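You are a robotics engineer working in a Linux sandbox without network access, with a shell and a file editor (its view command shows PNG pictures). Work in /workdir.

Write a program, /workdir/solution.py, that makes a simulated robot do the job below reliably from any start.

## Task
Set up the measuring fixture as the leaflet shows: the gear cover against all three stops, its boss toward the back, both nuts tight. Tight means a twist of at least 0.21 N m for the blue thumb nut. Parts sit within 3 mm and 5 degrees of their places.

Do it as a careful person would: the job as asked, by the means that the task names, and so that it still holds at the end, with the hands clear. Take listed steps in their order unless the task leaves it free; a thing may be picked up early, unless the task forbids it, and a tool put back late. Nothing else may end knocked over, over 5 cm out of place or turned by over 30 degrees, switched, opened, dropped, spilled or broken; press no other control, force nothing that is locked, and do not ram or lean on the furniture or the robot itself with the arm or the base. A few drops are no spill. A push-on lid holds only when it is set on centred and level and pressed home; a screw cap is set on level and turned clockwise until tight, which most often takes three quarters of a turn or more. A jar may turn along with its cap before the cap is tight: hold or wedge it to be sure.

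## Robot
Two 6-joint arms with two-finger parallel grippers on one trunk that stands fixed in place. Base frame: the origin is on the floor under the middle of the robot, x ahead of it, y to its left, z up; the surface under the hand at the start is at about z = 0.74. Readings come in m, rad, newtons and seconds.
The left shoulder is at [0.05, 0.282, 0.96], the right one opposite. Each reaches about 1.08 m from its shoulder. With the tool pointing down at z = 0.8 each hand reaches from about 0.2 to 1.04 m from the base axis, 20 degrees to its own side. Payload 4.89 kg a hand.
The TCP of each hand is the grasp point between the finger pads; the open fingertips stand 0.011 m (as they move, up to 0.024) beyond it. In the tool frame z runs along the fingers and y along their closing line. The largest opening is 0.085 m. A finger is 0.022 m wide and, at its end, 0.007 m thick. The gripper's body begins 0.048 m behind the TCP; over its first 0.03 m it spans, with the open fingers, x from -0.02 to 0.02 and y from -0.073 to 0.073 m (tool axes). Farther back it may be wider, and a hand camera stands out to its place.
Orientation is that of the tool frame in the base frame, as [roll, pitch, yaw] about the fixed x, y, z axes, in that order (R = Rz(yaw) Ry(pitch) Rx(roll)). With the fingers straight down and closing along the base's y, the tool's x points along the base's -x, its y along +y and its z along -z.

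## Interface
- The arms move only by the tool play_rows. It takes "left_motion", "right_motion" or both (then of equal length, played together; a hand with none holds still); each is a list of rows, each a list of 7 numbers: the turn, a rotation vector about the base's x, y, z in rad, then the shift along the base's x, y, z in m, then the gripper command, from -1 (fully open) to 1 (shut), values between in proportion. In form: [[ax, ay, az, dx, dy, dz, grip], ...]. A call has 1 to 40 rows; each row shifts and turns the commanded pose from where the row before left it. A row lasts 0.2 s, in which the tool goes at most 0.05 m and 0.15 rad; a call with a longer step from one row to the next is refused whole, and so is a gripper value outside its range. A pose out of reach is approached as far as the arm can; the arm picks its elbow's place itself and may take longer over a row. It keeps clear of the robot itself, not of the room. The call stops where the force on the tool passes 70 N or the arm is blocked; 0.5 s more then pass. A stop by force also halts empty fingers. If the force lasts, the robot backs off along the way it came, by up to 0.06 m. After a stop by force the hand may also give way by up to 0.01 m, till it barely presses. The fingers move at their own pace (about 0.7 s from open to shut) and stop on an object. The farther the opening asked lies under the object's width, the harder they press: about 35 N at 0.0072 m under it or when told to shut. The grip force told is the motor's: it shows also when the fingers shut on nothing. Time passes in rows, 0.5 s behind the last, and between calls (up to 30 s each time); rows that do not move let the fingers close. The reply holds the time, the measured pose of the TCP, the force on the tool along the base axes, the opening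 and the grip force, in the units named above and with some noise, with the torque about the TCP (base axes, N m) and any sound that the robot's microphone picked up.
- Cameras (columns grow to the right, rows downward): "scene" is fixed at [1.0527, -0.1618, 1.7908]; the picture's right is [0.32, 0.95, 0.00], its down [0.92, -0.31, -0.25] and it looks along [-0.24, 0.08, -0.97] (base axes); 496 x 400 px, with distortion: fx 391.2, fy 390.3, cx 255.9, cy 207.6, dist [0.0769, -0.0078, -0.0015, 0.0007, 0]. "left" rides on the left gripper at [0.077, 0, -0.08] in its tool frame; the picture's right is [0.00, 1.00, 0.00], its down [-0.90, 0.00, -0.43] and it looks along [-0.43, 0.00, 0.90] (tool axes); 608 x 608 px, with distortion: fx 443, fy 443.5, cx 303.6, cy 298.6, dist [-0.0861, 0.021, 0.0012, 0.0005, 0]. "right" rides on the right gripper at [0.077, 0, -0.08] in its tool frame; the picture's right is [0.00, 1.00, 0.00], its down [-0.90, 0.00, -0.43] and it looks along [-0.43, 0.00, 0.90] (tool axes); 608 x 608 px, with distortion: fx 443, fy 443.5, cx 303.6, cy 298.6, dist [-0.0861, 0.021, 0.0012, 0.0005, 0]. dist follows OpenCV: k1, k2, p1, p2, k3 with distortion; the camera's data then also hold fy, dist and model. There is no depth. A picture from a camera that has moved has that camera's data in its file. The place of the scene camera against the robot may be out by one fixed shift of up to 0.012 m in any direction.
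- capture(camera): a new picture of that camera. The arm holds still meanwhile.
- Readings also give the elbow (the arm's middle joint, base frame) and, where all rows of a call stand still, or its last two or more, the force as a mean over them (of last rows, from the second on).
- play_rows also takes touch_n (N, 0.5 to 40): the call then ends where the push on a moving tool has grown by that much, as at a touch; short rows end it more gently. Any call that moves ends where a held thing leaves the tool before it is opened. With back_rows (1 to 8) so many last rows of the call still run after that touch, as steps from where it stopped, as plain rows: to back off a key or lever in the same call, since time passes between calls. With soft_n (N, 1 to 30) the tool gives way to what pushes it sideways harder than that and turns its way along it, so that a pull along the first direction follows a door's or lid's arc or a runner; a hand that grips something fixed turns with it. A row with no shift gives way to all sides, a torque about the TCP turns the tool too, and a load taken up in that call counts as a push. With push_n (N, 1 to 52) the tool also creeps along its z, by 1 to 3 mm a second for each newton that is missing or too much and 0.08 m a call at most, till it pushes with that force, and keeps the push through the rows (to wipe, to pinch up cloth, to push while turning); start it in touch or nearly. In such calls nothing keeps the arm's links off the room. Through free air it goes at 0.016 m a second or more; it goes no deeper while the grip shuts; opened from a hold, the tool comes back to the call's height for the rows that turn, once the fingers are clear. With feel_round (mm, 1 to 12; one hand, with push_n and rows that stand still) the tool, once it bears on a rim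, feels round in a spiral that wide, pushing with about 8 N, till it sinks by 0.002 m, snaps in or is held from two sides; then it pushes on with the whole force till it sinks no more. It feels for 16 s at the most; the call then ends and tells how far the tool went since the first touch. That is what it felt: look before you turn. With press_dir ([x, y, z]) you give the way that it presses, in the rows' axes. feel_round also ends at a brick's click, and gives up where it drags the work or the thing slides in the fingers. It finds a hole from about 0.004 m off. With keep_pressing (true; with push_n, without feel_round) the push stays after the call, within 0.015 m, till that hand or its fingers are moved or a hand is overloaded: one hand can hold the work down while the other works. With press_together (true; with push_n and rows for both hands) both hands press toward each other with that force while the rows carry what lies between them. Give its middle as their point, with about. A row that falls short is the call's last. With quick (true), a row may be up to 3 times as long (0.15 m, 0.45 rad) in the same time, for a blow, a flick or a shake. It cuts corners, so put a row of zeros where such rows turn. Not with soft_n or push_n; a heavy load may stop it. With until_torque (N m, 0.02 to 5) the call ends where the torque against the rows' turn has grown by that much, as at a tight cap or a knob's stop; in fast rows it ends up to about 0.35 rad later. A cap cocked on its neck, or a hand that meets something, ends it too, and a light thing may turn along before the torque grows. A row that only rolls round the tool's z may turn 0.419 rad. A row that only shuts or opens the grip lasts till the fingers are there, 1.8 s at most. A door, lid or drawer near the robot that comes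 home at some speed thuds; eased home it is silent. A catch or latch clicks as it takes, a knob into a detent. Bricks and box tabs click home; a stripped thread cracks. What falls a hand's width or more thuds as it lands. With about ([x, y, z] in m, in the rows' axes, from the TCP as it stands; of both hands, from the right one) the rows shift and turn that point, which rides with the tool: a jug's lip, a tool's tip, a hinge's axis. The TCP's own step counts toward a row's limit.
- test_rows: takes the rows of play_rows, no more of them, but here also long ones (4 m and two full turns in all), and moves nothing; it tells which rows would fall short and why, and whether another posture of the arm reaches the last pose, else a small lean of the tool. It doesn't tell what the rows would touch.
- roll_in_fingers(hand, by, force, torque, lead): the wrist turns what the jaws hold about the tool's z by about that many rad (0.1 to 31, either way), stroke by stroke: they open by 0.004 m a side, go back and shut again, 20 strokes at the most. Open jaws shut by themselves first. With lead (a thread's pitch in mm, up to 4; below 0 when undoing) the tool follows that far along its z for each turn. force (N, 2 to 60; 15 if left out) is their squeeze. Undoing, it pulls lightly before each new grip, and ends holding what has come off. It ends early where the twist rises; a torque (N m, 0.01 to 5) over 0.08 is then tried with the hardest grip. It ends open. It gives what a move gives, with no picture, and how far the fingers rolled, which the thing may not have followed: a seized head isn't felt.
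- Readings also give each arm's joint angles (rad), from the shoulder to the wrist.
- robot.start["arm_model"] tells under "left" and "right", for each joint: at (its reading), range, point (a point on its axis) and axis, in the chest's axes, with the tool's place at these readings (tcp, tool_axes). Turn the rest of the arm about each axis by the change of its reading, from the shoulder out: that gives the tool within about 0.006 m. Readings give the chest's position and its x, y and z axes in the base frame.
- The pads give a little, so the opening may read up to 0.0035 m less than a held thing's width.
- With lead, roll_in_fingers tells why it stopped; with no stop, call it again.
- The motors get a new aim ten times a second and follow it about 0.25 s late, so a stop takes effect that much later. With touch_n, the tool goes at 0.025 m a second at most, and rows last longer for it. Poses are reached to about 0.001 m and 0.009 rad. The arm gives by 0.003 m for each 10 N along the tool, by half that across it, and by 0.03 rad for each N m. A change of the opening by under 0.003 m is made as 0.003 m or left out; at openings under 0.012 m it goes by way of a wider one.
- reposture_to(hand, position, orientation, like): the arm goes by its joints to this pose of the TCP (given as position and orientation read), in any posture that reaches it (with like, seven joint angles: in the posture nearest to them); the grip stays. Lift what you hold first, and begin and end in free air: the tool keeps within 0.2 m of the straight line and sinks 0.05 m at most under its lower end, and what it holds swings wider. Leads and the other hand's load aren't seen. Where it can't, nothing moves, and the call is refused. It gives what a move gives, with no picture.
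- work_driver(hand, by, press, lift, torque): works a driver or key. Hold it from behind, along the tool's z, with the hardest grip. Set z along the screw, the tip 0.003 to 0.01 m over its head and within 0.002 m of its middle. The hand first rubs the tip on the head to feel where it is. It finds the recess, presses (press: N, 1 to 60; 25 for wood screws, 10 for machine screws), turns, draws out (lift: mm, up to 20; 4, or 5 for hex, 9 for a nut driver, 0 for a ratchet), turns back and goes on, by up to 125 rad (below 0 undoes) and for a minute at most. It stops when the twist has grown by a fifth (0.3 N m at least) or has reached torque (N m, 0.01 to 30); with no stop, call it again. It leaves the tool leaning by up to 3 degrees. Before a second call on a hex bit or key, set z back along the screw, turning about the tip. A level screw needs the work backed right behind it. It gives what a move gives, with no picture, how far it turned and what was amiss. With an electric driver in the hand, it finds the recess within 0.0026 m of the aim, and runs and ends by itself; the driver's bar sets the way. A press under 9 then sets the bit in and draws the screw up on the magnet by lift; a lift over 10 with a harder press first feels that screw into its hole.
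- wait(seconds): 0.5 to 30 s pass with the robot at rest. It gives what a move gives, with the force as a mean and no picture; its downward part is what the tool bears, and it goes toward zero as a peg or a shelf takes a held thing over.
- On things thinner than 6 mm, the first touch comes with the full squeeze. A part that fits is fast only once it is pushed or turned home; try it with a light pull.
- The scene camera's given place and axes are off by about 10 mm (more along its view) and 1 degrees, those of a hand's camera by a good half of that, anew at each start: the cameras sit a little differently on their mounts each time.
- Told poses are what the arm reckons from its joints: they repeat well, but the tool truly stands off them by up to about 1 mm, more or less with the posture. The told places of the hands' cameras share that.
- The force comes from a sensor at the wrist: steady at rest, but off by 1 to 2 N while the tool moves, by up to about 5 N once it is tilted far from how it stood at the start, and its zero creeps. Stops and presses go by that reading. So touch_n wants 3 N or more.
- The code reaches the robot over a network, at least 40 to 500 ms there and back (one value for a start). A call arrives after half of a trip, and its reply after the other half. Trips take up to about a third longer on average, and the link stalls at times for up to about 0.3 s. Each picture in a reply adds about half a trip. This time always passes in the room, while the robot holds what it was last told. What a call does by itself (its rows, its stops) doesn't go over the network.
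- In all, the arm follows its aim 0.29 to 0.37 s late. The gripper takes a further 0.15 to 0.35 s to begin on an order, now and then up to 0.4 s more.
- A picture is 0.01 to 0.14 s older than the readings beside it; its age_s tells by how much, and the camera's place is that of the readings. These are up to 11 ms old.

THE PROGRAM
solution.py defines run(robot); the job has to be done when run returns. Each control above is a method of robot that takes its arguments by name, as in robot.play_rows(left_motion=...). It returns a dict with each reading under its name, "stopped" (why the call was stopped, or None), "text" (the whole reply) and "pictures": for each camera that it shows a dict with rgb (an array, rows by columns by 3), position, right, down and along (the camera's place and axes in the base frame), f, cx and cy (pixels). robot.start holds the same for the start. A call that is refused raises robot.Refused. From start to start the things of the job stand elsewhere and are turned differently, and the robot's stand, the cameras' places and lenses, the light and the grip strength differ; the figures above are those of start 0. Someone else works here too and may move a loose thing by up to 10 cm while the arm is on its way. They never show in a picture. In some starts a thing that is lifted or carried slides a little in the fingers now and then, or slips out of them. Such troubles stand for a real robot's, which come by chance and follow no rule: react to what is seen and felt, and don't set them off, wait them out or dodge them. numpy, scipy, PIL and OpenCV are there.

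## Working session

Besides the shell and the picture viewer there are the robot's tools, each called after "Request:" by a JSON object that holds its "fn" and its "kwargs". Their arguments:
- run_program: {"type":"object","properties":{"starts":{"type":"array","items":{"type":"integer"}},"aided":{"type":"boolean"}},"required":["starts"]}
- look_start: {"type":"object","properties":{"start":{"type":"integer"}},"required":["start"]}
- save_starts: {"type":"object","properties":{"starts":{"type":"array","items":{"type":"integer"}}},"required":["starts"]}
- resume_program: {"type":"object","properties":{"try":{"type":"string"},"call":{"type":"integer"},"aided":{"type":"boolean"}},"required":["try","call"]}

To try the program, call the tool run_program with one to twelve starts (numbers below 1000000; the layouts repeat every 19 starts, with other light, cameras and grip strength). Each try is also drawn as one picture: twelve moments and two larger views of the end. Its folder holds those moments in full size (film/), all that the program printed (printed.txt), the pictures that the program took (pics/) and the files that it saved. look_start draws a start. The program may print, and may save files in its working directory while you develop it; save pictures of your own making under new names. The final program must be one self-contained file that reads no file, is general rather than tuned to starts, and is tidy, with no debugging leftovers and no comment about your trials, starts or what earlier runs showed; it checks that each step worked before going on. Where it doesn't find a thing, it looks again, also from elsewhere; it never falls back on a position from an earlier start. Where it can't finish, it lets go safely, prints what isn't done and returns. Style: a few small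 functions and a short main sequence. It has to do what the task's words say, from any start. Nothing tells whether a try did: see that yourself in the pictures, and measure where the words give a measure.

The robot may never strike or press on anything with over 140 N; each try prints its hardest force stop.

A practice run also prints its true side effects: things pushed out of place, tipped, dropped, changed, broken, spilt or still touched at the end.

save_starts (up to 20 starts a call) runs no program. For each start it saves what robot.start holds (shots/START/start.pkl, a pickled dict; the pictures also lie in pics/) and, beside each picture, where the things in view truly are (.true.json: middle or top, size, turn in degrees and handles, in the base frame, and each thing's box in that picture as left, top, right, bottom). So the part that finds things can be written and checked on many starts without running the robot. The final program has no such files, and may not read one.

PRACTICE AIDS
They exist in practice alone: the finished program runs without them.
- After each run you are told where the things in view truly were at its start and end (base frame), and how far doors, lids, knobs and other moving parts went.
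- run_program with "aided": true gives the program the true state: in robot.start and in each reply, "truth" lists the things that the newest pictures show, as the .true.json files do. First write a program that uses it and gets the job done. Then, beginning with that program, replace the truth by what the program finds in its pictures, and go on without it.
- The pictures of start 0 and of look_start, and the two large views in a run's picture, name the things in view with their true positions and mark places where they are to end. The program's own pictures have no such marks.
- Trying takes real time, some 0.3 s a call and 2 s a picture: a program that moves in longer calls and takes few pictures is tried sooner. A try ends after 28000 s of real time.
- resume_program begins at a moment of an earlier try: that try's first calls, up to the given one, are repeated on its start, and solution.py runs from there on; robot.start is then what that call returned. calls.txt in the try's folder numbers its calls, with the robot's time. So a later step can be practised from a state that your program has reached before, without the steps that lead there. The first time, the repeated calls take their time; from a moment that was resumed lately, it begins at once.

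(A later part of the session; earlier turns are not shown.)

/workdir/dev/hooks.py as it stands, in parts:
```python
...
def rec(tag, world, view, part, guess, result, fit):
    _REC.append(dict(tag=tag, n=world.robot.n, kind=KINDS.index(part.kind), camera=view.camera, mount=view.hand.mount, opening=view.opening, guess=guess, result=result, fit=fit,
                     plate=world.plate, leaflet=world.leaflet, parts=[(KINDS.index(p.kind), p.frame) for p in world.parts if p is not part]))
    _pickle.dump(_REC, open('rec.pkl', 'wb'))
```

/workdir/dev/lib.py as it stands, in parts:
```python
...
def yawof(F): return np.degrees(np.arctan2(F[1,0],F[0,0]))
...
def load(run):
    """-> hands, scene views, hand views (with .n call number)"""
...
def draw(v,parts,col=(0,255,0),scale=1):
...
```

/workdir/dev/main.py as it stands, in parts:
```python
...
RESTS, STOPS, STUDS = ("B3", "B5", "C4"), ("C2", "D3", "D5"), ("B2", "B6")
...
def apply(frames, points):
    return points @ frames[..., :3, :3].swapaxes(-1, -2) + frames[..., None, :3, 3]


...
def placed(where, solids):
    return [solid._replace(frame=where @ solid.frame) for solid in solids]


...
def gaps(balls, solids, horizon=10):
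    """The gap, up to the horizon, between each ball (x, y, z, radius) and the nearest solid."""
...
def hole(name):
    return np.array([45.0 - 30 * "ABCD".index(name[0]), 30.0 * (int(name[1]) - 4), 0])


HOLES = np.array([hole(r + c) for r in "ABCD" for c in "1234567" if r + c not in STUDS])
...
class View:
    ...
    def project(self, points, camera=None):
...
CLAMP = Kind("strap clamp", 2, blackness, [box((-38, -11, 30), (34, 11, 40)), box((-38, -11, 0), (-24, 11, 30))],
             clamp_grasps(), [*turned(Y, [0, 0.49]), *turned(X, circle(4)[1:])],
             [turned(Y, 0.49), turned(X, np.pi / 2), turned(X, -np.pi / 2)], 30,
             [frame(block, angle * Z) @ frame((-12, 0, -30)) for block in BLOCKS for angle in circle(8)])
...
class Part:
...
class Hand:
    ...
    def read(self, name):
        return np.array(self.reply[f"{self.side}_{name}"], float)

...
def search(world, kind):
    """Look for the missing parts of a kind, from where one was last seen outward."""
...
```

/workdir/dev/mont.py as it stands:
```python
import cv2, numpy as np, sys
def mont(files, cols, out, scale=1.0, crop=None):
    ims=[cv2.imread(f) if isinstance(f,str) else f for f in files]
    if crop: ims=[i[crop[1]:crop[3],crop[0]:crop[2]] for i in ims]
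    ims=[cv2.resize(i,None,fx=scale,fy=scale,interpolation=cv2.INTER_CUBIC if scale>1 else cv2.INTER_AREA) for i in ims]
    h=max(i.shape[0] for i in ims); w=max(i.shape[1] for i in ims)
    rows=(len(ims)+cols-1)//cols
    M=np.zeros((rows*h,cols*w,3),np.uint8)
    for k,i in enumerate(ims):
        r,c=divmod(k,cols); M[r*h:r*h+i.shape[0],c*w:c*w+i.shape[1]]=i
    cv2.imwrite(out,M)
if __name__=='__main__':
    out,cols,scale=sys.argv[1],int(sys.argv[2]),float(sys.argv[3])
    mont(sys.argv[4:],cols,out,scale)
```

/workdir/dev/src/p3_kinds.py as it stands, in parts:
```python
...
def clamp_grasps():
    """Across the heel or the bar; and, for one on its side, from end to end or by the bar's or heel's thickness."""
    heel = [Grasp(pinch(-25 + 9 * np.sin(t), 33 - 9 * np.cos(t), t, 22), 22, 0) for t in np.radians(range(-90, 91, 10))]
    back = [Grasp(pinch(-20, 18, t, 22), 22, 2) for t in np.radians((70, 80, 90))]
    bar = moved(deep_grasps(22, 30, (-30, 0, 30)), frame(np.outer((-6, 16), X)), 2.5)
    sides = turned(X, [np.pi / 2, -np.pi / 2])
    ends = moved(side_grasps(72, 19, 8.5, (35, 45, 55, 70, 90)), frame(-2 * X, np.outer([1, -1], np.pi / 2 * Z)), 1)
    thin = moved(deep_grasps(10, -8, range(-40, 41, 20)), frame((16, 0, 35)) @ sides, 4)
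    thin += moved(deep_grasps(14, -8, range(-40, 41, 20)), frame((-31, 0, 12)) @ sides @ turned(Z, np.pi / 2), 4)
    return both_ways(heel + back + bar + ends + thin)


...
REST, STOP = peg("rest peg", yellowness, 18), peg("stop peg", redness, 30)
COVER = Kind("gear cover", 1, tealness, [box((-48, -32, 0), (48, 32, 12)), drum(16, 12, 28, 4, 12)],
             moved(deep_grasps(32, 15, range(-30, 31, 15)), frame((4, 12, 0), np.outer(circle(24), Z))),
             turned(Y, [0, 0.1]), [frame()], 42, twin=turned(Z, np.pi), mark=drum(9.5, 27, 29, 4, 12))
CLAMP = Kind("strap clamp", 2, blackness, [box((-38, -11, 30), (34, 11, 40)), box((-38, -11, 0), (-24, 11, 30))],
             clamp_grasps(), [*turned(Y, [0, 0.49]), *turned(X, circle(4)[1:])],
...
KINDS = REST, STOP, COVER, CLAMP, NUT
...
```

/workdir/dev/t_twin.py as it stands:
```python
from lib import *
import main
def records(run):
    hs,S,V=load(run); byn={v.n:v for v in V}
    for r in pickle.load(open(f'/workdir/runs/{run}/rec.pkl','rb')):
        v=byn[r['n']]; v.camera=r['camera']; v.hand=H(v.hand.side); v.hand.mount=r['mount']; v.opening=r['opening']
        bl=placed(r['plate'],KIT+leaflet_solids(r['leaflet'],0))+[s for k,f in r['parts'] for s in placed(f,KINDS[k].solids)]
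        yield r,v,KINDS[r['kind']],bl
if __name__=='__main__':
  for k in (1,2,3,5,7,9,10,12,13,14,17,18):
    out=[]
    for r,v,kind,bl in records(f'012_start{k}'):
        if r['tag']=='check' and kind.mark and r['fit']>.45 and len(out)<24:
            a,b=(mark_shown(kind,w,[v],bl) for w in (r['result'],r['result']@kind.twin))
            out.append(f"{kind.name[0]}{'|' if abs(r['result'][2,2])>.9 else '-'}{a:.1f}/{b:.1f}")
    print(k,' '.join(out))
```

```bash
cd /workdir; grep -n -B8 "did not get hold" runs/013_start3/trace.txt | cut -c1-260 | head -60; grep -l "did not get hold" runs/013_*/trace.txt
```

```text
217-#150 t=301.7 r 1  p [800.3 -26.3 857.5] F [0.4, 0.4, -0.4] [-0.05, 0.03, -0.02] w 27.6  
218-#151 t=305.4 r 15  p [ 961.3 -124.9  814.6] F [-0.3, -0.3, 0.0] [0.03, -0.04, 0.03] w 27.6  
219-#152 capture right
220-check strap clamp 0.75 1 [-1.16 -1.17 -0.23] [0.12 0.18 0.02]
221-#153 t=308.4 r 10 {'touch_n': 6} p [ 960.1 -125.1  771.9] F [0.1, 0.1, 0.6] [-0.03, 0.03, 0.01] w 27.6  
222-#154 t=309.7 r 1  p [ 960.1 -125.1  771.9] F [-0.2, -0.7, 0.6] [0.04, -0.04, 0.01] w 16.1  
223-#155 t=311.1 r 1  p [ 960.1 -125.1  771.8] F [-0.5, 0.1, 0.2] [-0.02, -0.06, 0.0] w 28.5  
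224-#156 t=312.6 r 4  p [ 960.3 -124.8  816.5] F [-0.2, 0.1, 0.2] [-0.03, -0.04, -0.01] w 28.5  
225:MISHAP the fingers did not get hold of a strap clamp
--
233-#162 t=327.5 r 1  p [ 929.  -255.7  951.9] F [0.8, -0.7, -0.1] [0.03, 0.07, 0.09] w 28.8  
234-#163 t=331.0 r 14  p [ 959.9 -124.4  815.9] F [-0.1, 0.2, -0.4] [-0.03, -0.06, -0.01] w 28.8  
235-#164 capture right
236-check strap clamp 0.75 1 [-0.43 -0.05 -0.2 ] [0.11 0.16 0.39]
237-#165 t=334.2 r 11 {'touch_n': 6} p [ 960.9 -124.8  770.6] F [-0.4, 0.3, 0.3] [-0.06, -0.05, -0.03] w 28.8  
238-#166 t=335.7 r 1  p [ 960.9 -124.8  770.7] F [0.1, -0.2, 0.3] [-0.02, 0.01, 0.0] w 16.1  
239-#167 t=337.0 r 1  p [ 960.9 -124.8  770.7] F [-0.4, 0.3, 0.4] [-0.07, -0.06, -0.02] w 28.5  
240-#168 t=338.6 r 4  p [ 960.9 -124.7  815.7] F [-0.3, 0.1, 0.1] [-0.05, -0.04, 0.0] w 28.5  
241:MISHAP the fingers did not get hold of a strap clamp
--
249-#174 t=353.3 r 1  p [ 893.8 -263.9  974.6] F [0.3, -0.5, -0.4] [0.04, 0.02, 0.02] w 27.9  
250-#175 t=360.1 r 30  p [ 960.3 -124.5  814.7] F [-0.5, -0.2, 0.4] [0.0, -0.06, 0.02] w 27.9  
251-#176 capture right
252-check strap clamp 0.66 1 [-1.05  0.51 -0.06] [ 0.05  0.02 -0.31]
253-#177 t=363.0 r 10 {'touch_n': 6} p [ 960.5 -123.6  771.8] F [-0.3, -0.2, 0.3] [0.02, -0.02, 0.01] w 27.9  
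254-#178 t=364.4 r 1  p [ 960.5 -123.7  771.6] F [0.0, -0.5, 0.3] [0.01, 0.0, -0.02] w 16.1  
255-#179 t=365.7 r 1  p [ 960.4 -123.6  771.6] F [-0.2, -0.1, 0.2] [0.02, -0.02, 0.01] w 28.5  
256-#180 t=367.2 r 4  p [ 960.5 -123.5  816.7] F [-0.2, 0.1, -0.2] [-0.01, -0.05, 0.0] w 28.5  
257:MISHAP the fingers did not get hold of a strap clamp
runs/013_start2/trace.txt
runs/013_start3/trace.txt
```

View /workdir/runs/013_start3/film.png

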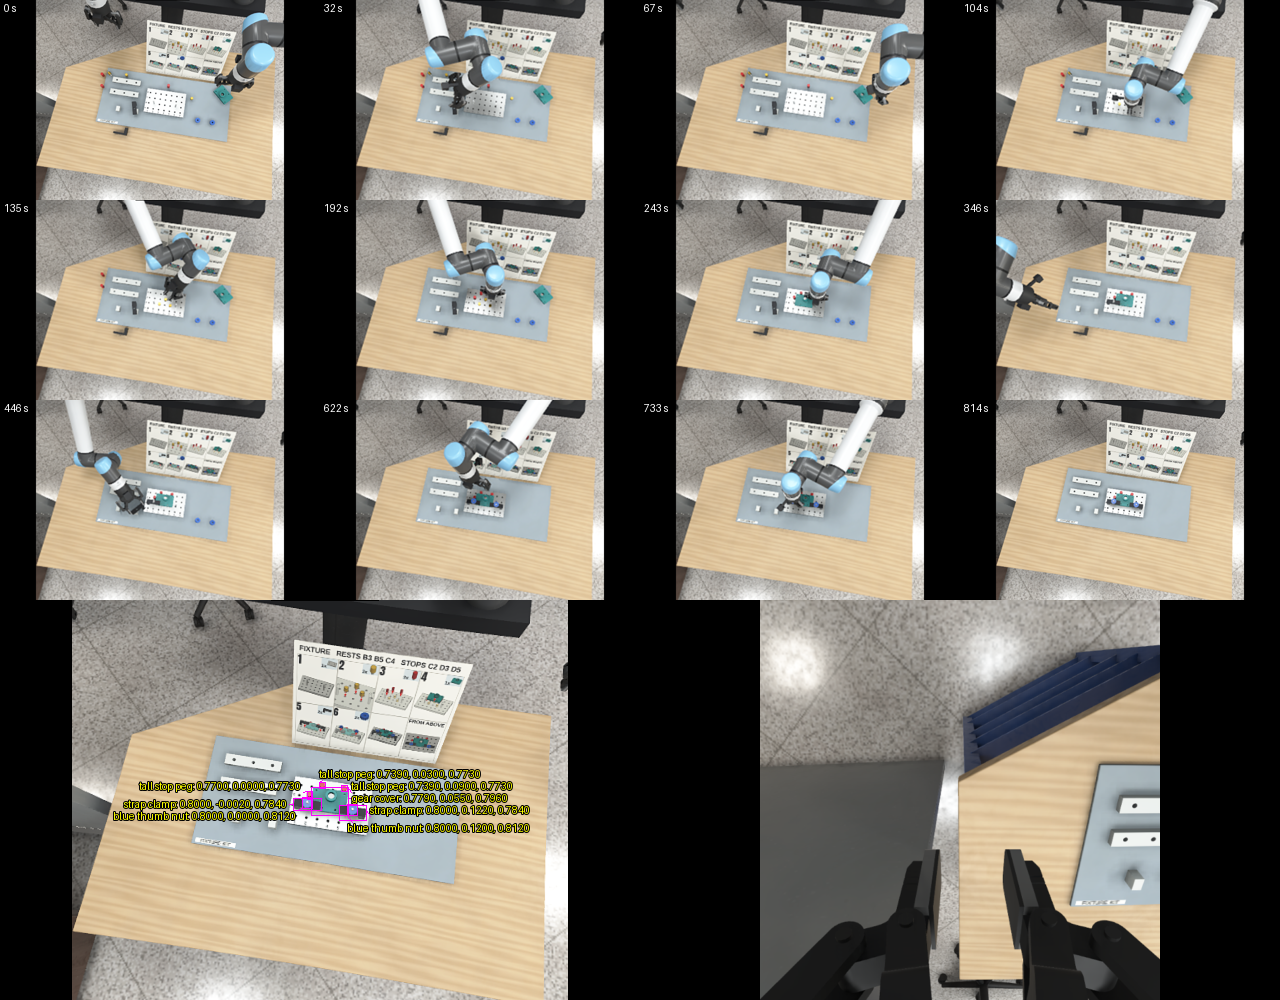

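```bash
cd /workdir; grep -n -B8 "did not get hold" runs/013_start2/trace.txt | cut -c1-220; python3 - <<'E'
import re,glob,collections
for d in sorted(glob.glob('/workdir/runs/01[23]_start*')):
    L=open(d+'/trace.txt').read().splitlines()
    out=[]
    for i,l in enumerate(L):
        if l.startswith('PLAN'):
            m=re.search(r'(left|right) \S+ (\d+) (\d+)',l)
            if not m: continue
            for j in range(i,min(i+14,len(L)-1)):
                if 'touch_n' in L[j]:
                    w=re.search(r' w ([\d.]+)',L[j+1])
                    if w: out.append(f'{m[2]}:{float(w[1])-int(m[2]):+.1f}')
                    break
    print(d[-11:],' '.join(out))
E
cd dev; python3 - <<'E'
from lib import *
from t_twin import records
for r,v,kind,bl in records('013_start3'):
    if r['n'] in (152,) or (kind is CLAMP and r['tag']=='check' and 185<r['n']<205):
        im=draw(v,[Part(kind,r['result'])],scale=2)
        c=(v.project(Part(kind,r['result']).middle)*2).astype(int)
        cv2.imwrite(f'a{r["n"]}.png',im[max(0,c[1]-330):c[1]+330,max(0,c[0]-330):c[0]+330]); print(r['n'])
E
```

```text
138-PLAN stop peg right 10.5 16 24 [-0.04  0.71 -0.71] [-45.01 -29.99   0.  ]
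139-#98 t=213.8 r 1  p [ 774.7 -147.5  964.8] F [0.0, -0.2, 0.3] [0.04, 0.03, 0.02] w 23.5  
140-#99 t=220.4 r 28  p [ 793.9 -174.9  834.5] F [-0.8, -0.5, 1.2] [-0.03, -0.12, -0.11] w 23.5  
141-#100 capture right
142-check stop peg 0.99 1 [-0.06  0.04 -0.06] [0.01 0.   0.1 ]
143-#101 t=223.7 r 10 {'touch_n': 6} p [ 793.3 -174.6  801.1] F [-0.4, -0.5, 0.6] [0.02, -0.08, -0.09] w 23.5 stopped in row 10 (right hand): the force on the tool changed by as much as was asked; the commanded pose now 
144-#102 t=224.8 r 1  p [ 793.3 -174.4  801.1] F [-0.7, -0.4, 0.9] [-0.03, -0.09, -0.11] w 23.5  
145-#103 t=226.5 r 4  p [ 792.8 -174.4  845.9] F [-0.5, 0.0, 0.5] [-0.01, -0.07, -0.09] w 23.5  
146:MISHAP the fingers did not get hold of a stop peg
/012_start1 16:+0.0 16:+0.0 16:+0.0 16:-0.4 16:+0.0 16:-0.4 16:-0.4 32:-32.0 32:+0.0 22:-0.1 22:-0.1 22:-0.1 22:-0.1 28:+0.1 28:-0.5
012_start10 16:-0.1 16:-0.1 16:-0.1 30:+0.0 16:-0.1 16:-0.4 16:-0.1 16:-0.1 32:-1.1 22:-0.1 22:-0.1 28:-0.4 28:-0.4
012_start12 16:-0.1 16:-0.1 16:-0.1 16:-0.1 16:-0.1 16:-0.1 32:-1.1 22:-0.1 22:-0.1 22:-0.1 10:-0.1 72:+0.0 22:-0.1 22:-0.1 28:-0.1 28:-0.4
012_start13 16:+0.1 16:+0.1 16:+0.1 16:+0.1 16:+0.1 16:+0.1 32:-0.1 22:+0.0 22:+0.0 22:+0.0 28:-0.1 28:-0.1
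012_start14 16:+0.0 16:+0.0 16:+0.0 16:+0.0 16:+0.0 16:+0.0 32:+0.0 22:+0.0 22:+0.0 72:+0.0 22:+0.0 28:+0.1 28:-0.5
012_start17 16:+0.0 16:+0.0 16:+0.0 16:+0.0 16:+0.0 16:-0.3 16:-0.3 16:-0.3 32:-1.2
012_start18 16:+0.0 16:+0.0 30:-0.1 16:+0.0 16:+0.0 16:+0.0 16:+0.0 32:+0.0 32:-1.1 32:-1.1 32:-1.1 32:+0.0 32:-1.1 32:+0.0 32:+0.0 32:-1.1 32:+0.0 32:+0.0 32:-1.1 32:-1.1 32:-0.7
/012_start2 16:+0.1 16:+0.1 16:+0.1 16:+0.1 16:-0.4 16:-0.4 42:+0.0 16:+0.1 32:-0.1 22:+0.0 22:+0.0 22:+0.0 28:-0.5 28:-0.7
/012_start3 16:+0.1 16:+0.1 16:-0.5 16:+0.1 16:+0.1 16:+0.1 32:-1.3
/012_start5 16:+0.0 16:+0.0
/012_start7 16:+0.0 16:+0.0 16:+0.0 16:+0.0 16:-0.4 16:-0.4 16:-16.0 42:+0.1 16:+0.0 32:-1.2 32:-1.2 22:-0.2 22:-0.2 22:-0.2 22:-0.2 28:+0.1 28:+0.1
/012_start9 16:-0.3 16:-0.3 30:+0.1 16:+0.0 16:+0.0 16:+0.0 16:+0.0 32:+0.0 22:+0.1 22:+0.1 22:+0.1 28:+0.0 28:+0.0
/013_start1 16:+0.0 16:+0.0 16:+0.0 16:+0.0 16:+0.0 16:+0.0 16:+0.0 16:+0.0 32:-1.2 22:-0.1 22:-0.1 22:-0.1 22:-0.1 28:+0.1 28:-0.5
013_start11 16:-0.1 16:-0.1 16:-0.1 16:-0.1 16:-0.1 16:-0.1 32:-1.2 32:+0.0 22:+0.0 22:+0.0 28:+0.1 28:+0.1
013_start12 16:-0.1 16:-0.1 16:-0.1 16:-0.1 16:-0.1 16:-0.1 32:-1.1 22:-0.1 10:-0.1 72:+0.0 22:-0.1 22:-0.1 28:-0.1 28:-0.4
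013_start15 16:-0.2 16:-0.2 16:-0.2 16:-0.2 16:-0.2 16:-0.2 32:-1.0 22:+0.0 14:+1.8 72:+0.0 22:+0.0 28:-0.6 28:-0.3
013_start16 16:+0.1 16:+0.1 16:+0.1 16:+0.1 16:+0.1 16:-0.4 16:-0.4 32:-1.2 32:-1.2 22:+0.1 22:+0.1 28:-0.9 28:+0.1
013_start17 16:+0.0 16:+0.0 16:+0.0 16:+0.0 16:-0.3 16:+0.0 16:-0.3 16:-0.3 16:-0.3 32:-1.2 32:-1.2 22:+0.1 22:+0.1 22:+0.1 28:-0.3 28:+0.0
013_start18 16:+0.0 16:+0.0 16:+0.0 16:+0.0 16:+0.0 16:+0.0 16:-16.0 42:+0.2 16:+0.0 16:+0.0 32:+0.0 22:+0.1 22:+0.1 28:-0.1 28:-0.1
/013_start2 16:+0.1 16:+0.1 16:+0.1 16:+0.1 16:-0.4 16:+7.5 16:+0.1 16:+0.1 16:+0.1 32:-1.2 22:+0.0 22:+0.0 22:+0.0 28:-0.1 28:-0.7
/013_start3 16:+0.1 16:+0.1 16:-0.5 16:+0.1 16:+0.1 16:+0.1 32:-1.3 22:+0.0 14:+2.1 14:+2.1 14:+2.1 10:-0.1 72:-0.1 72:-0.1 22:+0.0 22:+0.0 28:-0.1 28:-0.4
/013_start4 16:+0.1 16:-0.4 16:-0.4 16:+0.1 16:-0.4 16:+0.1 32:-1.2 32:+0.0 22:+0.1 22:+0.1 22:+0.1 22:+0.1 22:+0.1 28:+0.1 28:+0.1
/013_start5 16:+0.0 16:+0.0 30:+0.0 16:+0.0 16:+0.0 16:+0.0 16:-0.4 16:-0.4 16:-0.4 32:-1.2 22:+0.0 22:+0.0 22:+0.0 28:-0.1 28:-0.1
/013_start6 16:-0.1 16:-0.1 16:-0.1 16:-0.1 16:-0.4 16:-0.4 32:-1.2 22:+0.0 22:+0.0 22:+0.0 28:+0.1 28:+0.1
152
188
196
199
```

```bash
cd /workdir/dev; python3 - <<'E'
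import cv2,numpy as np
ims=[cv2.resize(cv2.imread(f'a{n}.png'),(560,560)) for n in (152,196,199)]
cv2.imwrite('a.png',np.hstack(ims))
E
rm -f a1*.png
```

```text
(no output)
```

View /workdir/dev/a.png

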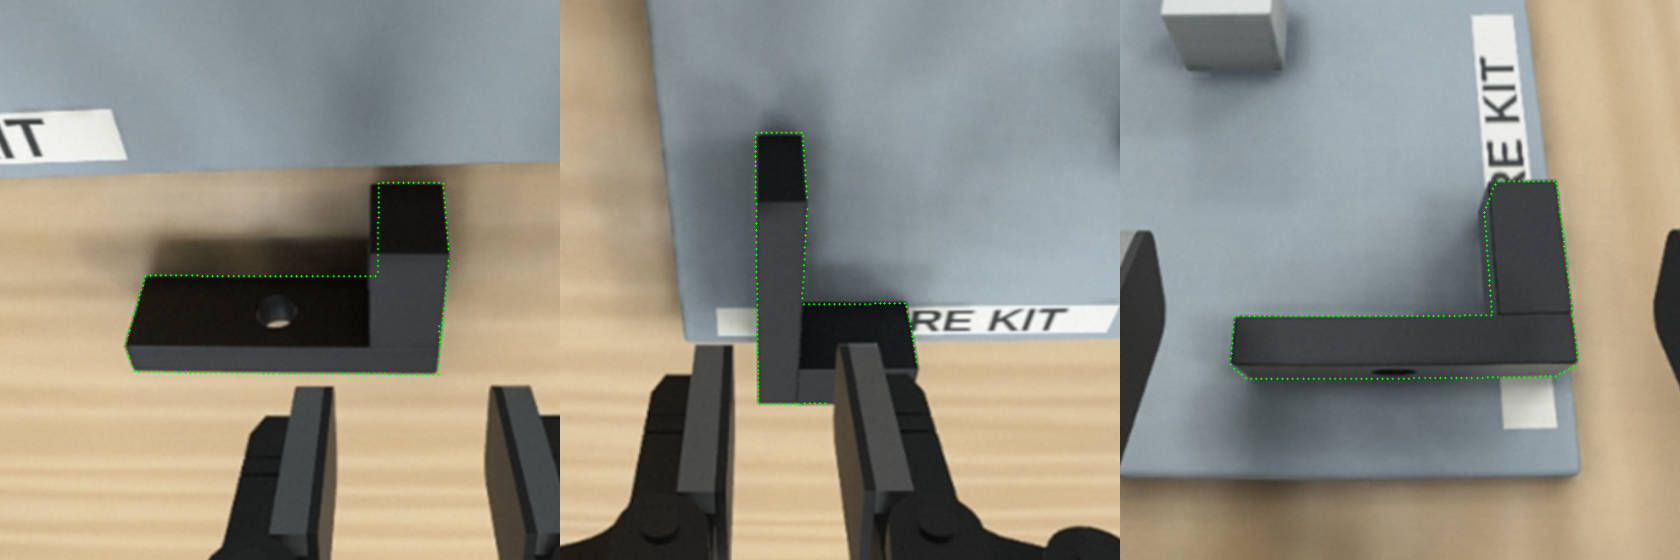

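```bash
cd /workdir/dev; sed -i 's/box((-38, -11, 0), (-24, 11, 30))/box((-38, -11, 0), (-22, 11, 30))/; s/thin += moved(deep_grasps(14, -8, range(-40, 41, 20)), frame((-31, 0, 12))/thin += moved(deep_grasps(16, -8, range(-40, 41, 20)), frame((-30, 0, 12))/' src/p3_kinds.py; grep -n "(-22, 11\|(-30, 0, 12" src/p3_kinds.py
cat > t_gap.py <<'E'
from lib import *
for d in sorted(glob.glob(f'/workdir/runs/{sys.argv[1]}_start*'),key=lambda d:int(d.split('start')[1])):
    R=pickle.load(open(d+'/rec.pkl','rb'))
    groups={}
    for r in R:
        if r['tag']=='check': groups.setdefault(r['n'],[]).append(r)
    print(d.split('start')[1],end=': ')
    for n,g in groups.items():
        cov=[r for r in g if KINDS[r['kind']] is COVER]; st=[r for r in g if KINDS[r['kind']] is STOP]
        if cov and st:
            P=g[0]['plate']; C=cov[0]['result']; out=[]
            for name in STOPS:
                h=apply(P,hole(name)[None])[0]
                m=[r for r in st if norm(r['result'][:2,3]-h[:2])<5]
                if m:
                    c=apply(m[0]['result'],np.array([[0,0,19.],[0,0,29.]])); c[:,2]=788
                    out.append(gaps(np.c_[c,[8,8]],placed(C,COVER.solids),30).min())
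                else: out.append(np.nan)
            L=inv(P)@C
            print(f'c({L[0,3]:.1f},{L[1,3]:.1f},{yawof(L):.1f})',np.array(out).round(1),end=' | ')
    print()
E
python3 t_gap.py 013
```

```text
57:    thin += moved(deep_grasps(16, -8, range(-40, 41, 20)), frame((-30, 0, 12)) @ sides @ turned(Z, np.pi / 2), 4)
120:CLAMP = Kind("strap clamp", 2, blackness, [box((-38, -11, 30), (34, 11, 40)), box((-38, -11, 0), (-22, 11, 30))],
1: c(-6.2,-4.3,90.2) [-0.2  0.1  0.1] | c(-6.3,-4.2,90.0) [-0.2 -0.1 -0.1] | c(-5.6,-3.5,90.3) [0.6 0.2 0.2] | c(-5.5,-3.6,90.5) [0.5 0.2 0.2] | c(-5.7,-3.6,90.4) [ 0.7 -0.1  0.1] | c(-5.7,-3.4,90.5) [ 0.8 -0.2  0. ] | c(-5.3,-3.5,90.6) [0.8 0.3 0.2] | 
2: c(-6.4,-4.5,90.2) [-0.2  0.2  0. ] | c(-6.1,-4.5,90.2) [-0.5  0.4  0.2] | c(-6.1,-4.0,89.9) [ 0.4 -0.3 -0.1] | 
3: c(-6.5,-5.4,90.1) [-0.3 -0.1 -0.1] | c(-6.0,-5.2,90.0) [-0.1  0.   0. ] | c(-5.9,-4.7,89.9) [-0.1 -0.1 -0.1] | 
4: c(-6.5,-5.3,89.7) [-0.1  0.   0.2] | c(-6.3,-5.2,89.7) [-0.1  0.   0.1] | c(-6.0,-4.9,89.6) [-0.1 -0.2 -0.1] | 
5: c(-6.6,-5.3,90.0) [-0.3 -0.  -0. ] | c(-6.3,-5.1,89.9) [-0.2 -0.   0. ] | c(-6.1,-4.8,89.9) [-0.3 -0.2 -0.2] | 
6: c(-6.5,-5.4,90.0) [-0.1 -0.   0. ] | c(-6.3,-5.2,89.9) [-0.2 -0.   0. ] | c(-6.1,-4.9,89.8) [-0.2 -0.2 -0.2] | 
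11: c(-6.7,-4.6,89.9) [-0.2 -0.1 -0.1] | c(-6.4,-4.5,89.9) [-0.3 -0.   0. ] | c(-6.2,-4.2,89.8) [ 0.1 -0.2 -0.1] | 
12: c(-6.4,-4.7,90.1) [-0.2  0.4  0.2] | c(-6.3,-4.4,89.9) [-0.1  0.   0.1] | c(-5.5,-3.8,90.1) [0.2 0.4 0.3] | 
15: c(-6.6,-5.4,89.9) [-0.1  0.1  0.2] | c(-6.3,-5.3,90.0) [-0.3  0.   0.1] | c(-6.1,-4.9,89.9) [-0.1 -0.1 -0.1] | 
16: c(-6.6,-5.0,90.0) [-0.1 -0.1 -0. ] | c(-6.4,-5.0,89.9) [-0.3 -0.   0.2] | c(-6.3,-4.5,89.8) [-0.1 -0.1 -0.1] | 
17: c(-6.5,-4.6,90.1) [-0.3  0.1 -0.1] | c(-6.3,-4.4,90.0) [-0.1 -0.   0.1] | c(-6.0,-4.0,89.9) [ 0.3 -0.1  0. ] | 
18: c(-6.5,-5.5,89.8) [-0.   0.1  0. ] | c(-6.2,-5.3,89.9) [-0.2  0.  -0. ] | c(-6.1,-5.1,89.8) [-0.1 -0.2 -0.2] | 
```

```bash
cd /workdir; for k in 1 2 11 17 5; do echo == $k; awk '/^gaps/{c++} c==1' runs/013_start$k/trace.txt | head -18 | cut -c1-170; done
```

```text
== 1
gaps [0.97 2.92 2.94]
#142 t=275.3 l 16  p [865.4 180.3 842.1] F [-0.5, 0.6, 0.5] [-0.08, -0.06, 0.0] w 40.5  
#143 t=276.8 l 1  p [865.5 180.3 842. ] F [-0.5, 0.5, 0.5] [-0.07, -0.05, -0.01] w 0.0  
#144 capture left
#145 t=279.1 l 7 {'touch_n': 6} p [864.8 179.7 810.1] F [-0.5, 1.2, -0.1] [-0.16, -0.06, -0.02] w 0.0  
#146 t=286.1 l 40 {'touch_n': 4} p [864.8 163.  810.8] F [-0.7, 1.4, 0.5] [-0.02, -0.06, 0.0] w 0.0 stopped in row 32 (left hand): the force on the tool changed by as muc
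pushed 16.6 [-0.7  1.4  0.5]
#147 t=288.0 l 6  p [865.1 179.3 855.2] F [-0.1, 0.3, -0.7] [-0.06, -0.01, 0.0] w 0.0  
#148 t=291.1 l 12  p [933.7 115.  840.8] F [-1.1, 0.2, 0.3] [-0.02, -0.12, 0.05] w 0.0  
#149 t=292.0 l 1  p [933.6 114.8 841.2] F [-1.4, 0.5, 0.2] [-0.06, -0.18, 0.05] w 0.0  
#150 capture left
#151 t=294.0 l 6 {'touch_n': 6} p [932.8 115.9 811.6] F [-0.9, 0.2, 0.4] [-0.02, -0.1, 0.06] w 0.0  
#152 t=300.7 l 40 {'touch_n': 4} p [917.  115.6 812.2] F [0.4, -0.1, 0.0] [-0.09, -0.2, 0.05] w 0.0 stopped in row 30 (left hand): the force on the tool changed by as muc
pushed 15.9 [ 0.4 -0.1  0. ]
#153 t=302.6 l 6  p [933.2 115.7 856.5] F [-1.2, 0.5, -0.9] [-0.09, -0.16, 0.03] w 0.0  
#154 t=304.1 l 4  p [860.1 150.7 923. ] F [-0.5, 0.1, 0.2] [-0.02, -0.06, 0.0] w 0.0  
#155 t=306.0 l 1  p [860.  150.5 922.8] F [-0.8, 0.4, 0.2] [-0.06, -0.1, 0.02] w 85.2  
#156 capture left
== 2
gaps [1.63 1.81 1.71]
#171 t=398.4 l 14  p [814.4 -19.1 840.7] F [0.9, 0.7, 0.1] [-0.12, 0.1, -0.01] w 40.5  
#172 t=400.1 l 1  p [814.4 -19.1 840.6] F [0.6, 0.6, 0.2] [-0.1, 0.07, 0.0] w 0.0  
#173 capture left
#174 t=402.6 l 6 {'touch_n': 6} p [815.1 -19.2 810.8] F [0.8, 0.1, 0.5] [-0.03, 0.12, 0.01] w 0.0  
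#175 t=409.9 l 40 {'touch_n': 4} p [814.4 -36.6 811.4] F [1.2, 1.2, 0.0] [-0.12, 0.16, -0.02] w 0.0 stopped in row 32 (left hand): the force on the tool changed by as muc
pushed 17.6 [1.2 1.2 0. ]
#176 t=412.0 l 6  p [814.6 -19.2 855.7] F [1.0, 0.5, -0.1] [-0.09, 0.12, -0.02] w 0.0  
#177 t=415.1 l 11  p [879.4 -81.5 841. ] F [2.6, 1.2, 0.4] [-0.18, 0.34, -0.17] w 0.0  
#178 t=416.2 l 1  p [879.5 -81.5 841.2] F [2.7, 1.5, 0.8] [-0.19, 0.36, -0.18] w 0.0  
#179 capture left
#180 t=419.0 l 7 {'touch_n': 6} p [878.5 -81.9 810.5] F [2.6, 0.7, -0.2] [-0.13, 0.29, -0.13] w 0.0  
#181 t=424.1 l 40 {'touch_n': 4} p [867.  -81.5 811.3] F [4.6, 0.5, 0.9] [-0.14, 0.34, -0.17] w 0.0 stopped in row 22 (left hand): the force on the tool changed by as muc
pushed 11.1 [4.6 0.5 0.9]
#182 t=426.1 l 5  p [878.3 -82.  855.4] F [2.9, 0.8, -0.8] [-0.18, 0.32, -0.18] w 0.0  
#183 t=427.8 l 4  p [814.5 -40.3 922.6] F [1.4, 0.0, -0.3] [-0.01, 0.21, -0.03] w 0.0  
#184 t=429.9 l 1  p [814.4 -40.5 922.4] F [1.5, -0.4, -0.6] [0.03, 0.21, -0.03] w 85.1  
#185 capture left
== 11
gaps [1.85 2.62 2.55]
#132 t=236.1 l 6  p [765.3 180.  839.6] F [-0.3, -0.2, -0.4] [0.03, -0.06, 0.01] w 40.4  
#133 t=237.6 l 1  p [765.3 179.9 839.7] F [0.0, 0.0, -0.6] [0.0, -0.02, 0.0] w 0.0  
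#134 capture left
#135 t=239.8 l 6 {'touch_n': 6} p [765.1 180.  809.8] F [-0.7, -0.3, -0.1] [0.04, -0.1, 0.01] w 0.0  
#136 t=246.6 l 40 {'touch_n': 4} p [765.2 163.3 809.8] F [-0.1, 1.4, -0.1] [-0.04, 0.0, -0.02] w 0.0 stopped in row 31 (left hand): the force on the tool changed by as mu
pushed 16.9 [-0.1  1.4 -0.1]
#137 t=248.5 l 6  p [765.2 179.9 854.7] F [-0.2, 0.4, -0.2] [-0.06, -0.04, -0.02] w 0.0  
#138 t=252.6 l 17  p [838.4 109.3 838.3] F [0.0, -0.2, -0.3] [0.03, 0.02, 0.02] w 0.0  
#139 t=253.5 l 1  p [838.6 109.3 838.1] F [-0.2, -0.2, -0.2] [0.02, -0.03, 0.01] w 0.0  
#140 capture left
#141 t=255.6 l 6 {'touch_n': 6} p [838.7 110.2 808. ] F [-0.3, 0.1, 0.4] [-0.01, -0.05, 0.0] w 0.0  
#142 t=262.6 l 40 {'touch_n': 4} p [821.7 109.5 808.6] F [1.3, 0.0, -0.1] [-0.02, 0.04, 0.0] w 0.0 stopped in row 32 (left hand): the force on the tool changed by as much
pushed 17.0 [ 1.3  0.  -0.1]
#143 t=264.4 l 6  p [838.8 109.9 852.6] F [0.5, 0.1, -0.6] [-0.02, 0.07, -0.01] w 0.0  
#144 t=267.1 l 10  p [757.   31.8 881.6] F [0.9, -1.2, 2.5] [-0.17, 0.16, 0.19] w 0.0  
#145 t=269.0 l 1  p [757.1  31.9 881.5] F [0.9, -1.0, 2.4] [-0.18, 0.17, 0.19] w 85.3  
#146 capture left
== 17
gaps [1.86 1.58 1.91]
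#164 t=367.1 l 14  p [866.1 129.2 840.7] F [0.5, -0.9, 1.4] [0.14, 0.1, 0.05] w 40.3  
#165 t=368.8 l 1  p [866.1 129.2 840.7] F [0.4, -0.8, 1.9] [0.11, 0.08, 0.05] w 0.0  
#166 capture left
#167 t=371.3 l 6 {'touch_n': 6} p [864.9 130.9 811.9] F [1.0, 0.2, 0.6] [-0.04, 0.13, 0.02] w 0.0  
#168 t=379.3 l 40 {'touch_n': 4} p [865.1 111.5 811.6] F [0.6, 1.7, 1.4] [0.02, 0.15, 0.01] w 0.0 stopped in row 36 (left hand): the force on the tool changed by as much 
pushed 18.7 [0.6 1.7 1.4]
#169 t=381.4 l 6  p [864.9 130.4 856.5] F [0.4, -0.2, 0.3] [0.01, 0.05, 0.0] w 0.0  
#170 t=384.7 l 12  p [932.1  64.6 841.6] F [1.2, -0.1, 1.8] [0.08, 0.2, 0.0] w 0.0  
#171 t=385.9 l 1  p [932.2  64.6 841.6] F [1.2, -0.1, 2.0] [0.08, 0.2, 0.0] w 0.0  
#172 capture left
#173 t=388.6 l 7 {'touch_n': 6} p [932.4  64.4 811.1] F [0.8, 0.0, 2.0] [0.06, 0.14, 0.0] w 0.0  
#174 t=394.3 l 40 {'touch_n': 4} p [919.2  64.3 811.7] F [2.4, -1.0, 2.3] [0.18, 0.26, -0.01] w 0.0 stopped in row 25 (left hand): the force on the tool changed by as muc
pushed 12.5 [ 2.4 -1.   2.3]
#175 t=396.3 l 6  p [931.4  64.4 856.1] F [0.6, -0.5, 1.7] [0.1, 0.11, 0.01] w 0.0  
#176 t=398.1 l 4  p [859.6 101.4 922.9] F [0.5, -1.1, 0.6] [0.18, 0.05, 0.01] w 0.0  
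#177 t=399.9 l 1  p [859.6 101.4 923. ] F [0.6, -1.0, 0.7] [0.16, 0.08, 0.02] w 85.1  
#178 capture left
== 5
gaps [1.85 1.86 2.04]
#161 t=347.1 l 14  p [769.4  30.2 840.3] F [-0.1, -0.3, -0.1] [0.04, -0.01, 0.02] w 40.5  
#162 t=348.8 l 1  p [769.4  30.2 840.3] F [0.0, -0.4, -0.2] [0.06, 0.01, 0.02] w 0.0  
#163 capture left
#164 t=351.2 l 6 {'touch_n': 6} p [769.1  30.4 810.8] F [-0.3, -0.4, -0.5] [0.07, -0.04, 0.02] w 0.0  
#165 t=358.4 l 40 {'touch_n': 4} p [768.8  13.1 811.4] F [0.0, 0.5, -0.1] [0.07, -0.01, 0.02] w 0.0 stopped in row 33 (left hand): the force on the tool changed by as muc
pushed 17.4 [ 0.   0.5 -0.1]
#166 t=360.5 l 6  p [768.5  30.3 855.4] F [-0.4, 0.0, -0.5] [0.0, -0.04, 0.0] w 0.0  
#167 t=363.8 l 12  p [835.7 -37.5 840.7] F [-0.1, -0.3, 0.1] [0.03, -0.01, 0.02] w 0.0  
#168 t=364.8 l 1  p [835.7 -37.5 840.7] F [-0.1, -0.4, 0.1] [0.04, 0.01, 0.02] w 0.0  
#169 capture left
#170 t=367.2 l 6 {'touch_n': 6} p [835.6 -37.5 811.2] F [-0.2, -0.3, 0.6] [0.05, 0.0, 0.02] w 0.0  
#171 t=373.6 l 40 {'touch_n': 4} p [821.2 -37.2 811.3] F [1.1, 0.2, 0.3] [0.02, 0.04, -0.01] w 0.0 stopped in row 28 (left hand): the force on the tool changed by as much
pushed 14.2 [1.1 0.2 0.3]
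#172 t=375.6 l 6  p [835.3 -37.5 856. ] F [-0.1, 0.0, -0.4] [0.01, -0.01, -0.01] w 0.0  
#173 t=377.7 l 6  p [780.7 -20.9 912.2] F [0.0, -0.1, -0.7] [0.02, 0.02, 0.0] w 0.0  
#174 t=379.8 l 1  p [780.7 -21.1 912.4] F [-0.1, -0.2, -0.6] [0.03, -0.01, 0.01] w 85.1  
#175 capture left
```

```bash
cd /workdir/dev; cat > t_gap2.py <<'E'
from lib import *
for d in sorted(glob.glob(f'/workdir/runs/{sys.argv[1]}_start*'),key=lambda d:int(d.split('start')[1])):
    R=pickle.load(open(d+'/rec.pkl','rb'))
    groups={}
    for r in R:
        if r['tag']=='check': groups.setdefault(r['n'],[]).append(r)
    print(d.split('start')[1])
    k=0
    for n,g in groups.items():
        if any(KINDS[r['kind']] is COVER for r in g) and len(g)>1:
            k+=1
            if k>3: break
            s=''
            for r in sorted(g,key=lambda r:(r['kind'],r['result'][1,3])):
                K=KINDS[r['kind']]; L=inv(r['plate'])@r['result']
                if K is STOP:
                    t=apply(L,np.array([[0,0,22.]]))[0]; h=min(HOLES,key=lambda h:norm(h[:2]-t[:2])); s+=f' S({t[0]-h[0]:+.1f},{t[1]-h[1]:+.1f})'
                elif K is COVER: s+=f' C({L[0,3]:.1f},{L[1,3]:.1f},{L[2,3]:.1f},{yawof(L):.1f})'
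                elif K is CLAMP: s+=f' K({L[0,3]:.1f},{L[1,3]:.1f},{yawof(L):.1f})'
            print('   ',s)
E
python3 t_gap2.py 013; grep -h "^stroke\|^seated\|^twists" ../runs/013_start{1,12,2,17}/trace.txt | cut -c1-200
```

```text
1
     S(+0.3,-0.2) S(-1.3,+0.0) S(-1.5,+0.4) C(-6.2,-4.3,17.4,90.2)
     S(+0.2,-0.0) S(-1.2,+0.1) S(-1.3,+0.4) C(-6.3,-4.2,17.6,90.0) K(14.5,-59.8,90.1) K(15.9,59.9,-89.3)
     S(+0.2,-0.2) S(-0.6,-0.1) S(-0.8,+0.1) C(-5.6,-3.5,17.1,90.3) K(14.7,-58.7,89.4) K(15.8,59.9,-89.9)
2
     S(+0.2,-0.4) S(-1.5,+0.1) S(-1.6,+0.2) C(-6.4,-4.5,17.6,90.2)
     S(+0.1,-0.1) S(-1.4,+0.2) S(-1.5,+0.3) C(-6.1,-4.5,17.4,90.2) K(15.1,-59.4,90.7) K(15.1,59.3,-90.9)
     S(+0.1,-0.4) S(-0.9,+0.1) S(-1.0,+0.2) C(-6.1,-4.0,17.3,89.9) K(15.3,-58.9,90.1) K(15.3,59.3,-90.3)
3
     S(+0.2,-1.2) S(-1.5,-0.2) S(-1.6,+0.2) C(-6.5,-5.4,17.4,90.1)
     S(+0.4,-1.1) S(-1.1,+0.0) S(-1.1,+0.3) C(-6.0,-5.2,17.6,90.0) K(15.4,-59.9,90.4) K(15.7,59.4,-90.4)
     S(+0.2,-0.6) S(-1.0,+0.1) S(-0.8,+0.3) C(-5.9,-4.7,17.3,89.9) K(15.4,-59.2,90.1) K(15.8,59.4,-90.1)
4
     S(+0.0,-1.3) S(-1.8,-0.1) S(-1.6,-0.2) C(-6.5,-5.3,17.6,89.7)
     S(-0.0,-1.1) S(-1.5,-0.1) S(-1.2,-0.2) C(-6.3,-5.2,17.6,89.7) K(15.2,-60.0,89.3) K(15.9,60.1,-90.3)
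     S(-0.1,-0.9) S(-1.0,-0.0) S(-0.7,-0.2) C(-6.0,-4.9,17.3,89.6) K(15.2,-59.1,89.0) K(16.0,59.9,-90.1)
5
     S(+0.2,-1.0) S(-1.8,-0.2) S(-1.7,-0.2) C(-6.6,-5.3,17.4,90.0)
     S(+0.3,-0.9) S(-1.4,-0.0) S(-1.3,-0.3) C(-6.3,-5.1,17.5,89.9) K(14.8,-58.9,90.9) K(15.8,59.8,-90.3)
     S(+0.3,-0.6) S(-1.0,-0.1) S(-0.9,-0.2) C(-6.1,-4.8,17.2,89.9) K(15.0,-59.0,90.5) K(15.9,59.6,-90.2)
6
     S(+0.4,-1.5) S(-1.6,-0.0) S(-1.7,-0.1) C(-6.5,-5.4,17.5,90.0)
     S(+0.4,-1.1) S(-1.4,+0.1) S(-1.4,+0.1) C(-6.3,-5.2,17.6,89.9) K(15.6,-58.9,90.9) K(15.9,60.0,-90.5)
     S(+0.0,-0.7) S(-1.1,+0.0) S(-0.8,+0.1) C(-6.1,-4.9,17.2,89.8) K(15.7,-59.0,90.5) K(15.9,59.8,-90.1)
11
     S(+0.1,-0.4) S(-1.8,-0.0) S(-1.6,+0.1) C(-6.7,-4.6,17.4,89.9)
     S(+0.0,-0.2) S(-1.6,-0.1) S(-1.5,-0.0) C(-6.4,-4.5,17.4,89.9) K(15.4,-59.1,90.3) K(14.9,59.5,-89.7)
     S(+0.1,-0.3) S(-1.2,-0.1) S(-1.1,-0.1) C(-6.2,-4.2,17.2,89.8) K(15.4,-59.1,90.0) K(15.0,59.2,-89.6)
12
     S(+0.1,-0.5) S(-1.8,+0.0) S(-1.7,+0.4) C(-6.4,-4.7,17.5,90.1)
     S(+0.0,-0.3) S(-1.5,+0.1) S(-1.3,+0.3) C(-6.3,-4.4,17.6,89.9) K(15.1,-59.9,90.3) K(15.2,59.5,-90.6)
     S(+0.2,-0.0) S(-0.8,+0.0) S(-0.8,+0.3) C(-5.5,-3.8,17.2,90.1) K(15.2,-59.0,90.0) K(15.3,59.2,-90.8)
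15
     S(+0.1,-1.4) S(-1.8,+0.1) S(-1.8,-0.2) C(-6.6,-5.4,17.5,89.9)
     S(+0.1,-1.2) S(-1.5,+0.3) S(-1.5,-0.0) C(-6.3,-5.3,17.6,90.0) K(15.6,-58.6,90.5) K(15.7,59.6,-89.9)
     S(+0.1,-1.0) S(-1.1,+0.3) S(-1.0,-0.0) C(-6.1,-4.9,17.3,89.9) K(15.8,-58.9,90.1) K(15.8,59.4,-89.7)
16
     S(+0.2,-1.0) S(-1.7,+0.3) S(-1.7,+0.1) C(-6.6,-5.0,17.6,90.0)
     S(+0.3,-0.8) S(-1.5,+0.3) S(-1.6,+0.1) C(-6.4,-5.0,17.6,89.9) K(15.6,-59.6,90.5) K(15.2,59.3,-90.2)
     S(+0.1,-0.4) S(-1.4,+0.2) S(-1.1,+0.0) C(-6.3,-4.5,17.2,89.8) K(15.8,-59.0,90.1) K(15.3,59.1,-89.9)
17
     S(+0.2,-0.4) S(-1.6,+0.2) S(-1.6,+0.4) C(-6.5,-4.6,17.4,90.1)
     S(+0.2,-0.4) S(-1.4,+0.4) S(-1.5,+0.4) C(-6.3,-4.4,17.5,90.0) K(15.8,-59.6,90.6) K(15.8,58.9,-90.0)
     S(+0.3,-0.3) S(-0.9,+0.2) S(-1.0,+0.2) C(-6.0,-4.0,17.4,89.9) K(15.8,-59.3,90.5) K(15.8,58.7,-90.0)
18
     S(-0.1,-1.5) S(-1.8,+0.0) S(-1.5,+0.1) C(-6.5,-5.5,17.5,89.8)
     S(+0.1,-1.2) S(-1.3,-0.0) S(-1.1,+0.3) C(-6.2,-5.3,17.6,89.9) K(15.5,-59.1,90.3) K(14.7,58.9,-88.7)
     S(-0.0,-1.1) S(-1.1,+0.1) S(-0.8,+0.3) C(-6.1,-5.1,17.2,89.8) K(15.6,-58.9,89.9) K(14.7,59.0,-88.5)
stroke left 5.94 [-0.  0. -1.]
seated after 6 27 54
twists 0.0 43.0 [0.21 0.27 0.22 0.13 0.21 0.32 0.37]
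stroke left 2.64 [ 0.17  0.21 -0.96]
seated after 7 23 24
twists -0.03 42.5 [ 0.02 -0.02 -0.   -0.    0.    0.02  0.   -0.01  0.03  0.02  0.02  0.02  0.04  0.07  0.02  0.    0.01  0.    0.01 -0.01 -0.01  0.    0.02  0.    0.    0.02  0.02  0.06  0.04  0.06  
stroke left 2.64 [ 0.17  0.21 -0.96]
seated after 4 9 24
twists -0.03 43.2 [0.28 0.36 0.4 ]
stroke left 5.94 [-0.  0. -1.]
seated after 6 28 54
twists -0.01 25.6 [0.14 0.19 0.25 0.3  0.25 0.19 0.13 0.09 0.27 0.22 0.2  0.15 0.07 0.24 0.27 0.26 0.2  0.15 0.03 0.2  0.24]
stroke left 2.64 [ 0.17  0.21 -0.96]
seated after 14 23 24
twists -0.02 25.5 [0.16 0.15 0.12 0.12 0.09 0.17 0.2  0.29 0.25 0.21 0.17 0.2  0.33]
stroke right 5.94 [-0. -0. -1.]
seated after 6 27 54
twists 0.03 26.6 [0.19 0.2  0.17 0.11 0.11 0.23 0.26 0.32 0.23 0.18 0.13 0.1  0.31 0.25 0.11 0.17]
stroke right 5.94 [-0.  0. -1.]
seated after 6 28 54
twists 0.01 26.8 [0.16 0.24 0.27 0.28 0.26 0.2  0.15 0.06 0.2  0.27 0.11 0.11 0.02 0.13 0.28 0.28 0.21 0.14 0.06 0.19 0.36]
stroke left 5.83 [-0.  0. -1.]
seated after 6 33 53
twists 0.0 41.5 [0.12 0.14 0.19 0.25 0.28 0.36]
stroke left 2.42 [ 0.32  0.25 -0.91]
seated after 16 11 22
twists 0.04 41.2 [0.25 0.25 0.24 0.07 0.22 0.31 0.29 0.41]
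```

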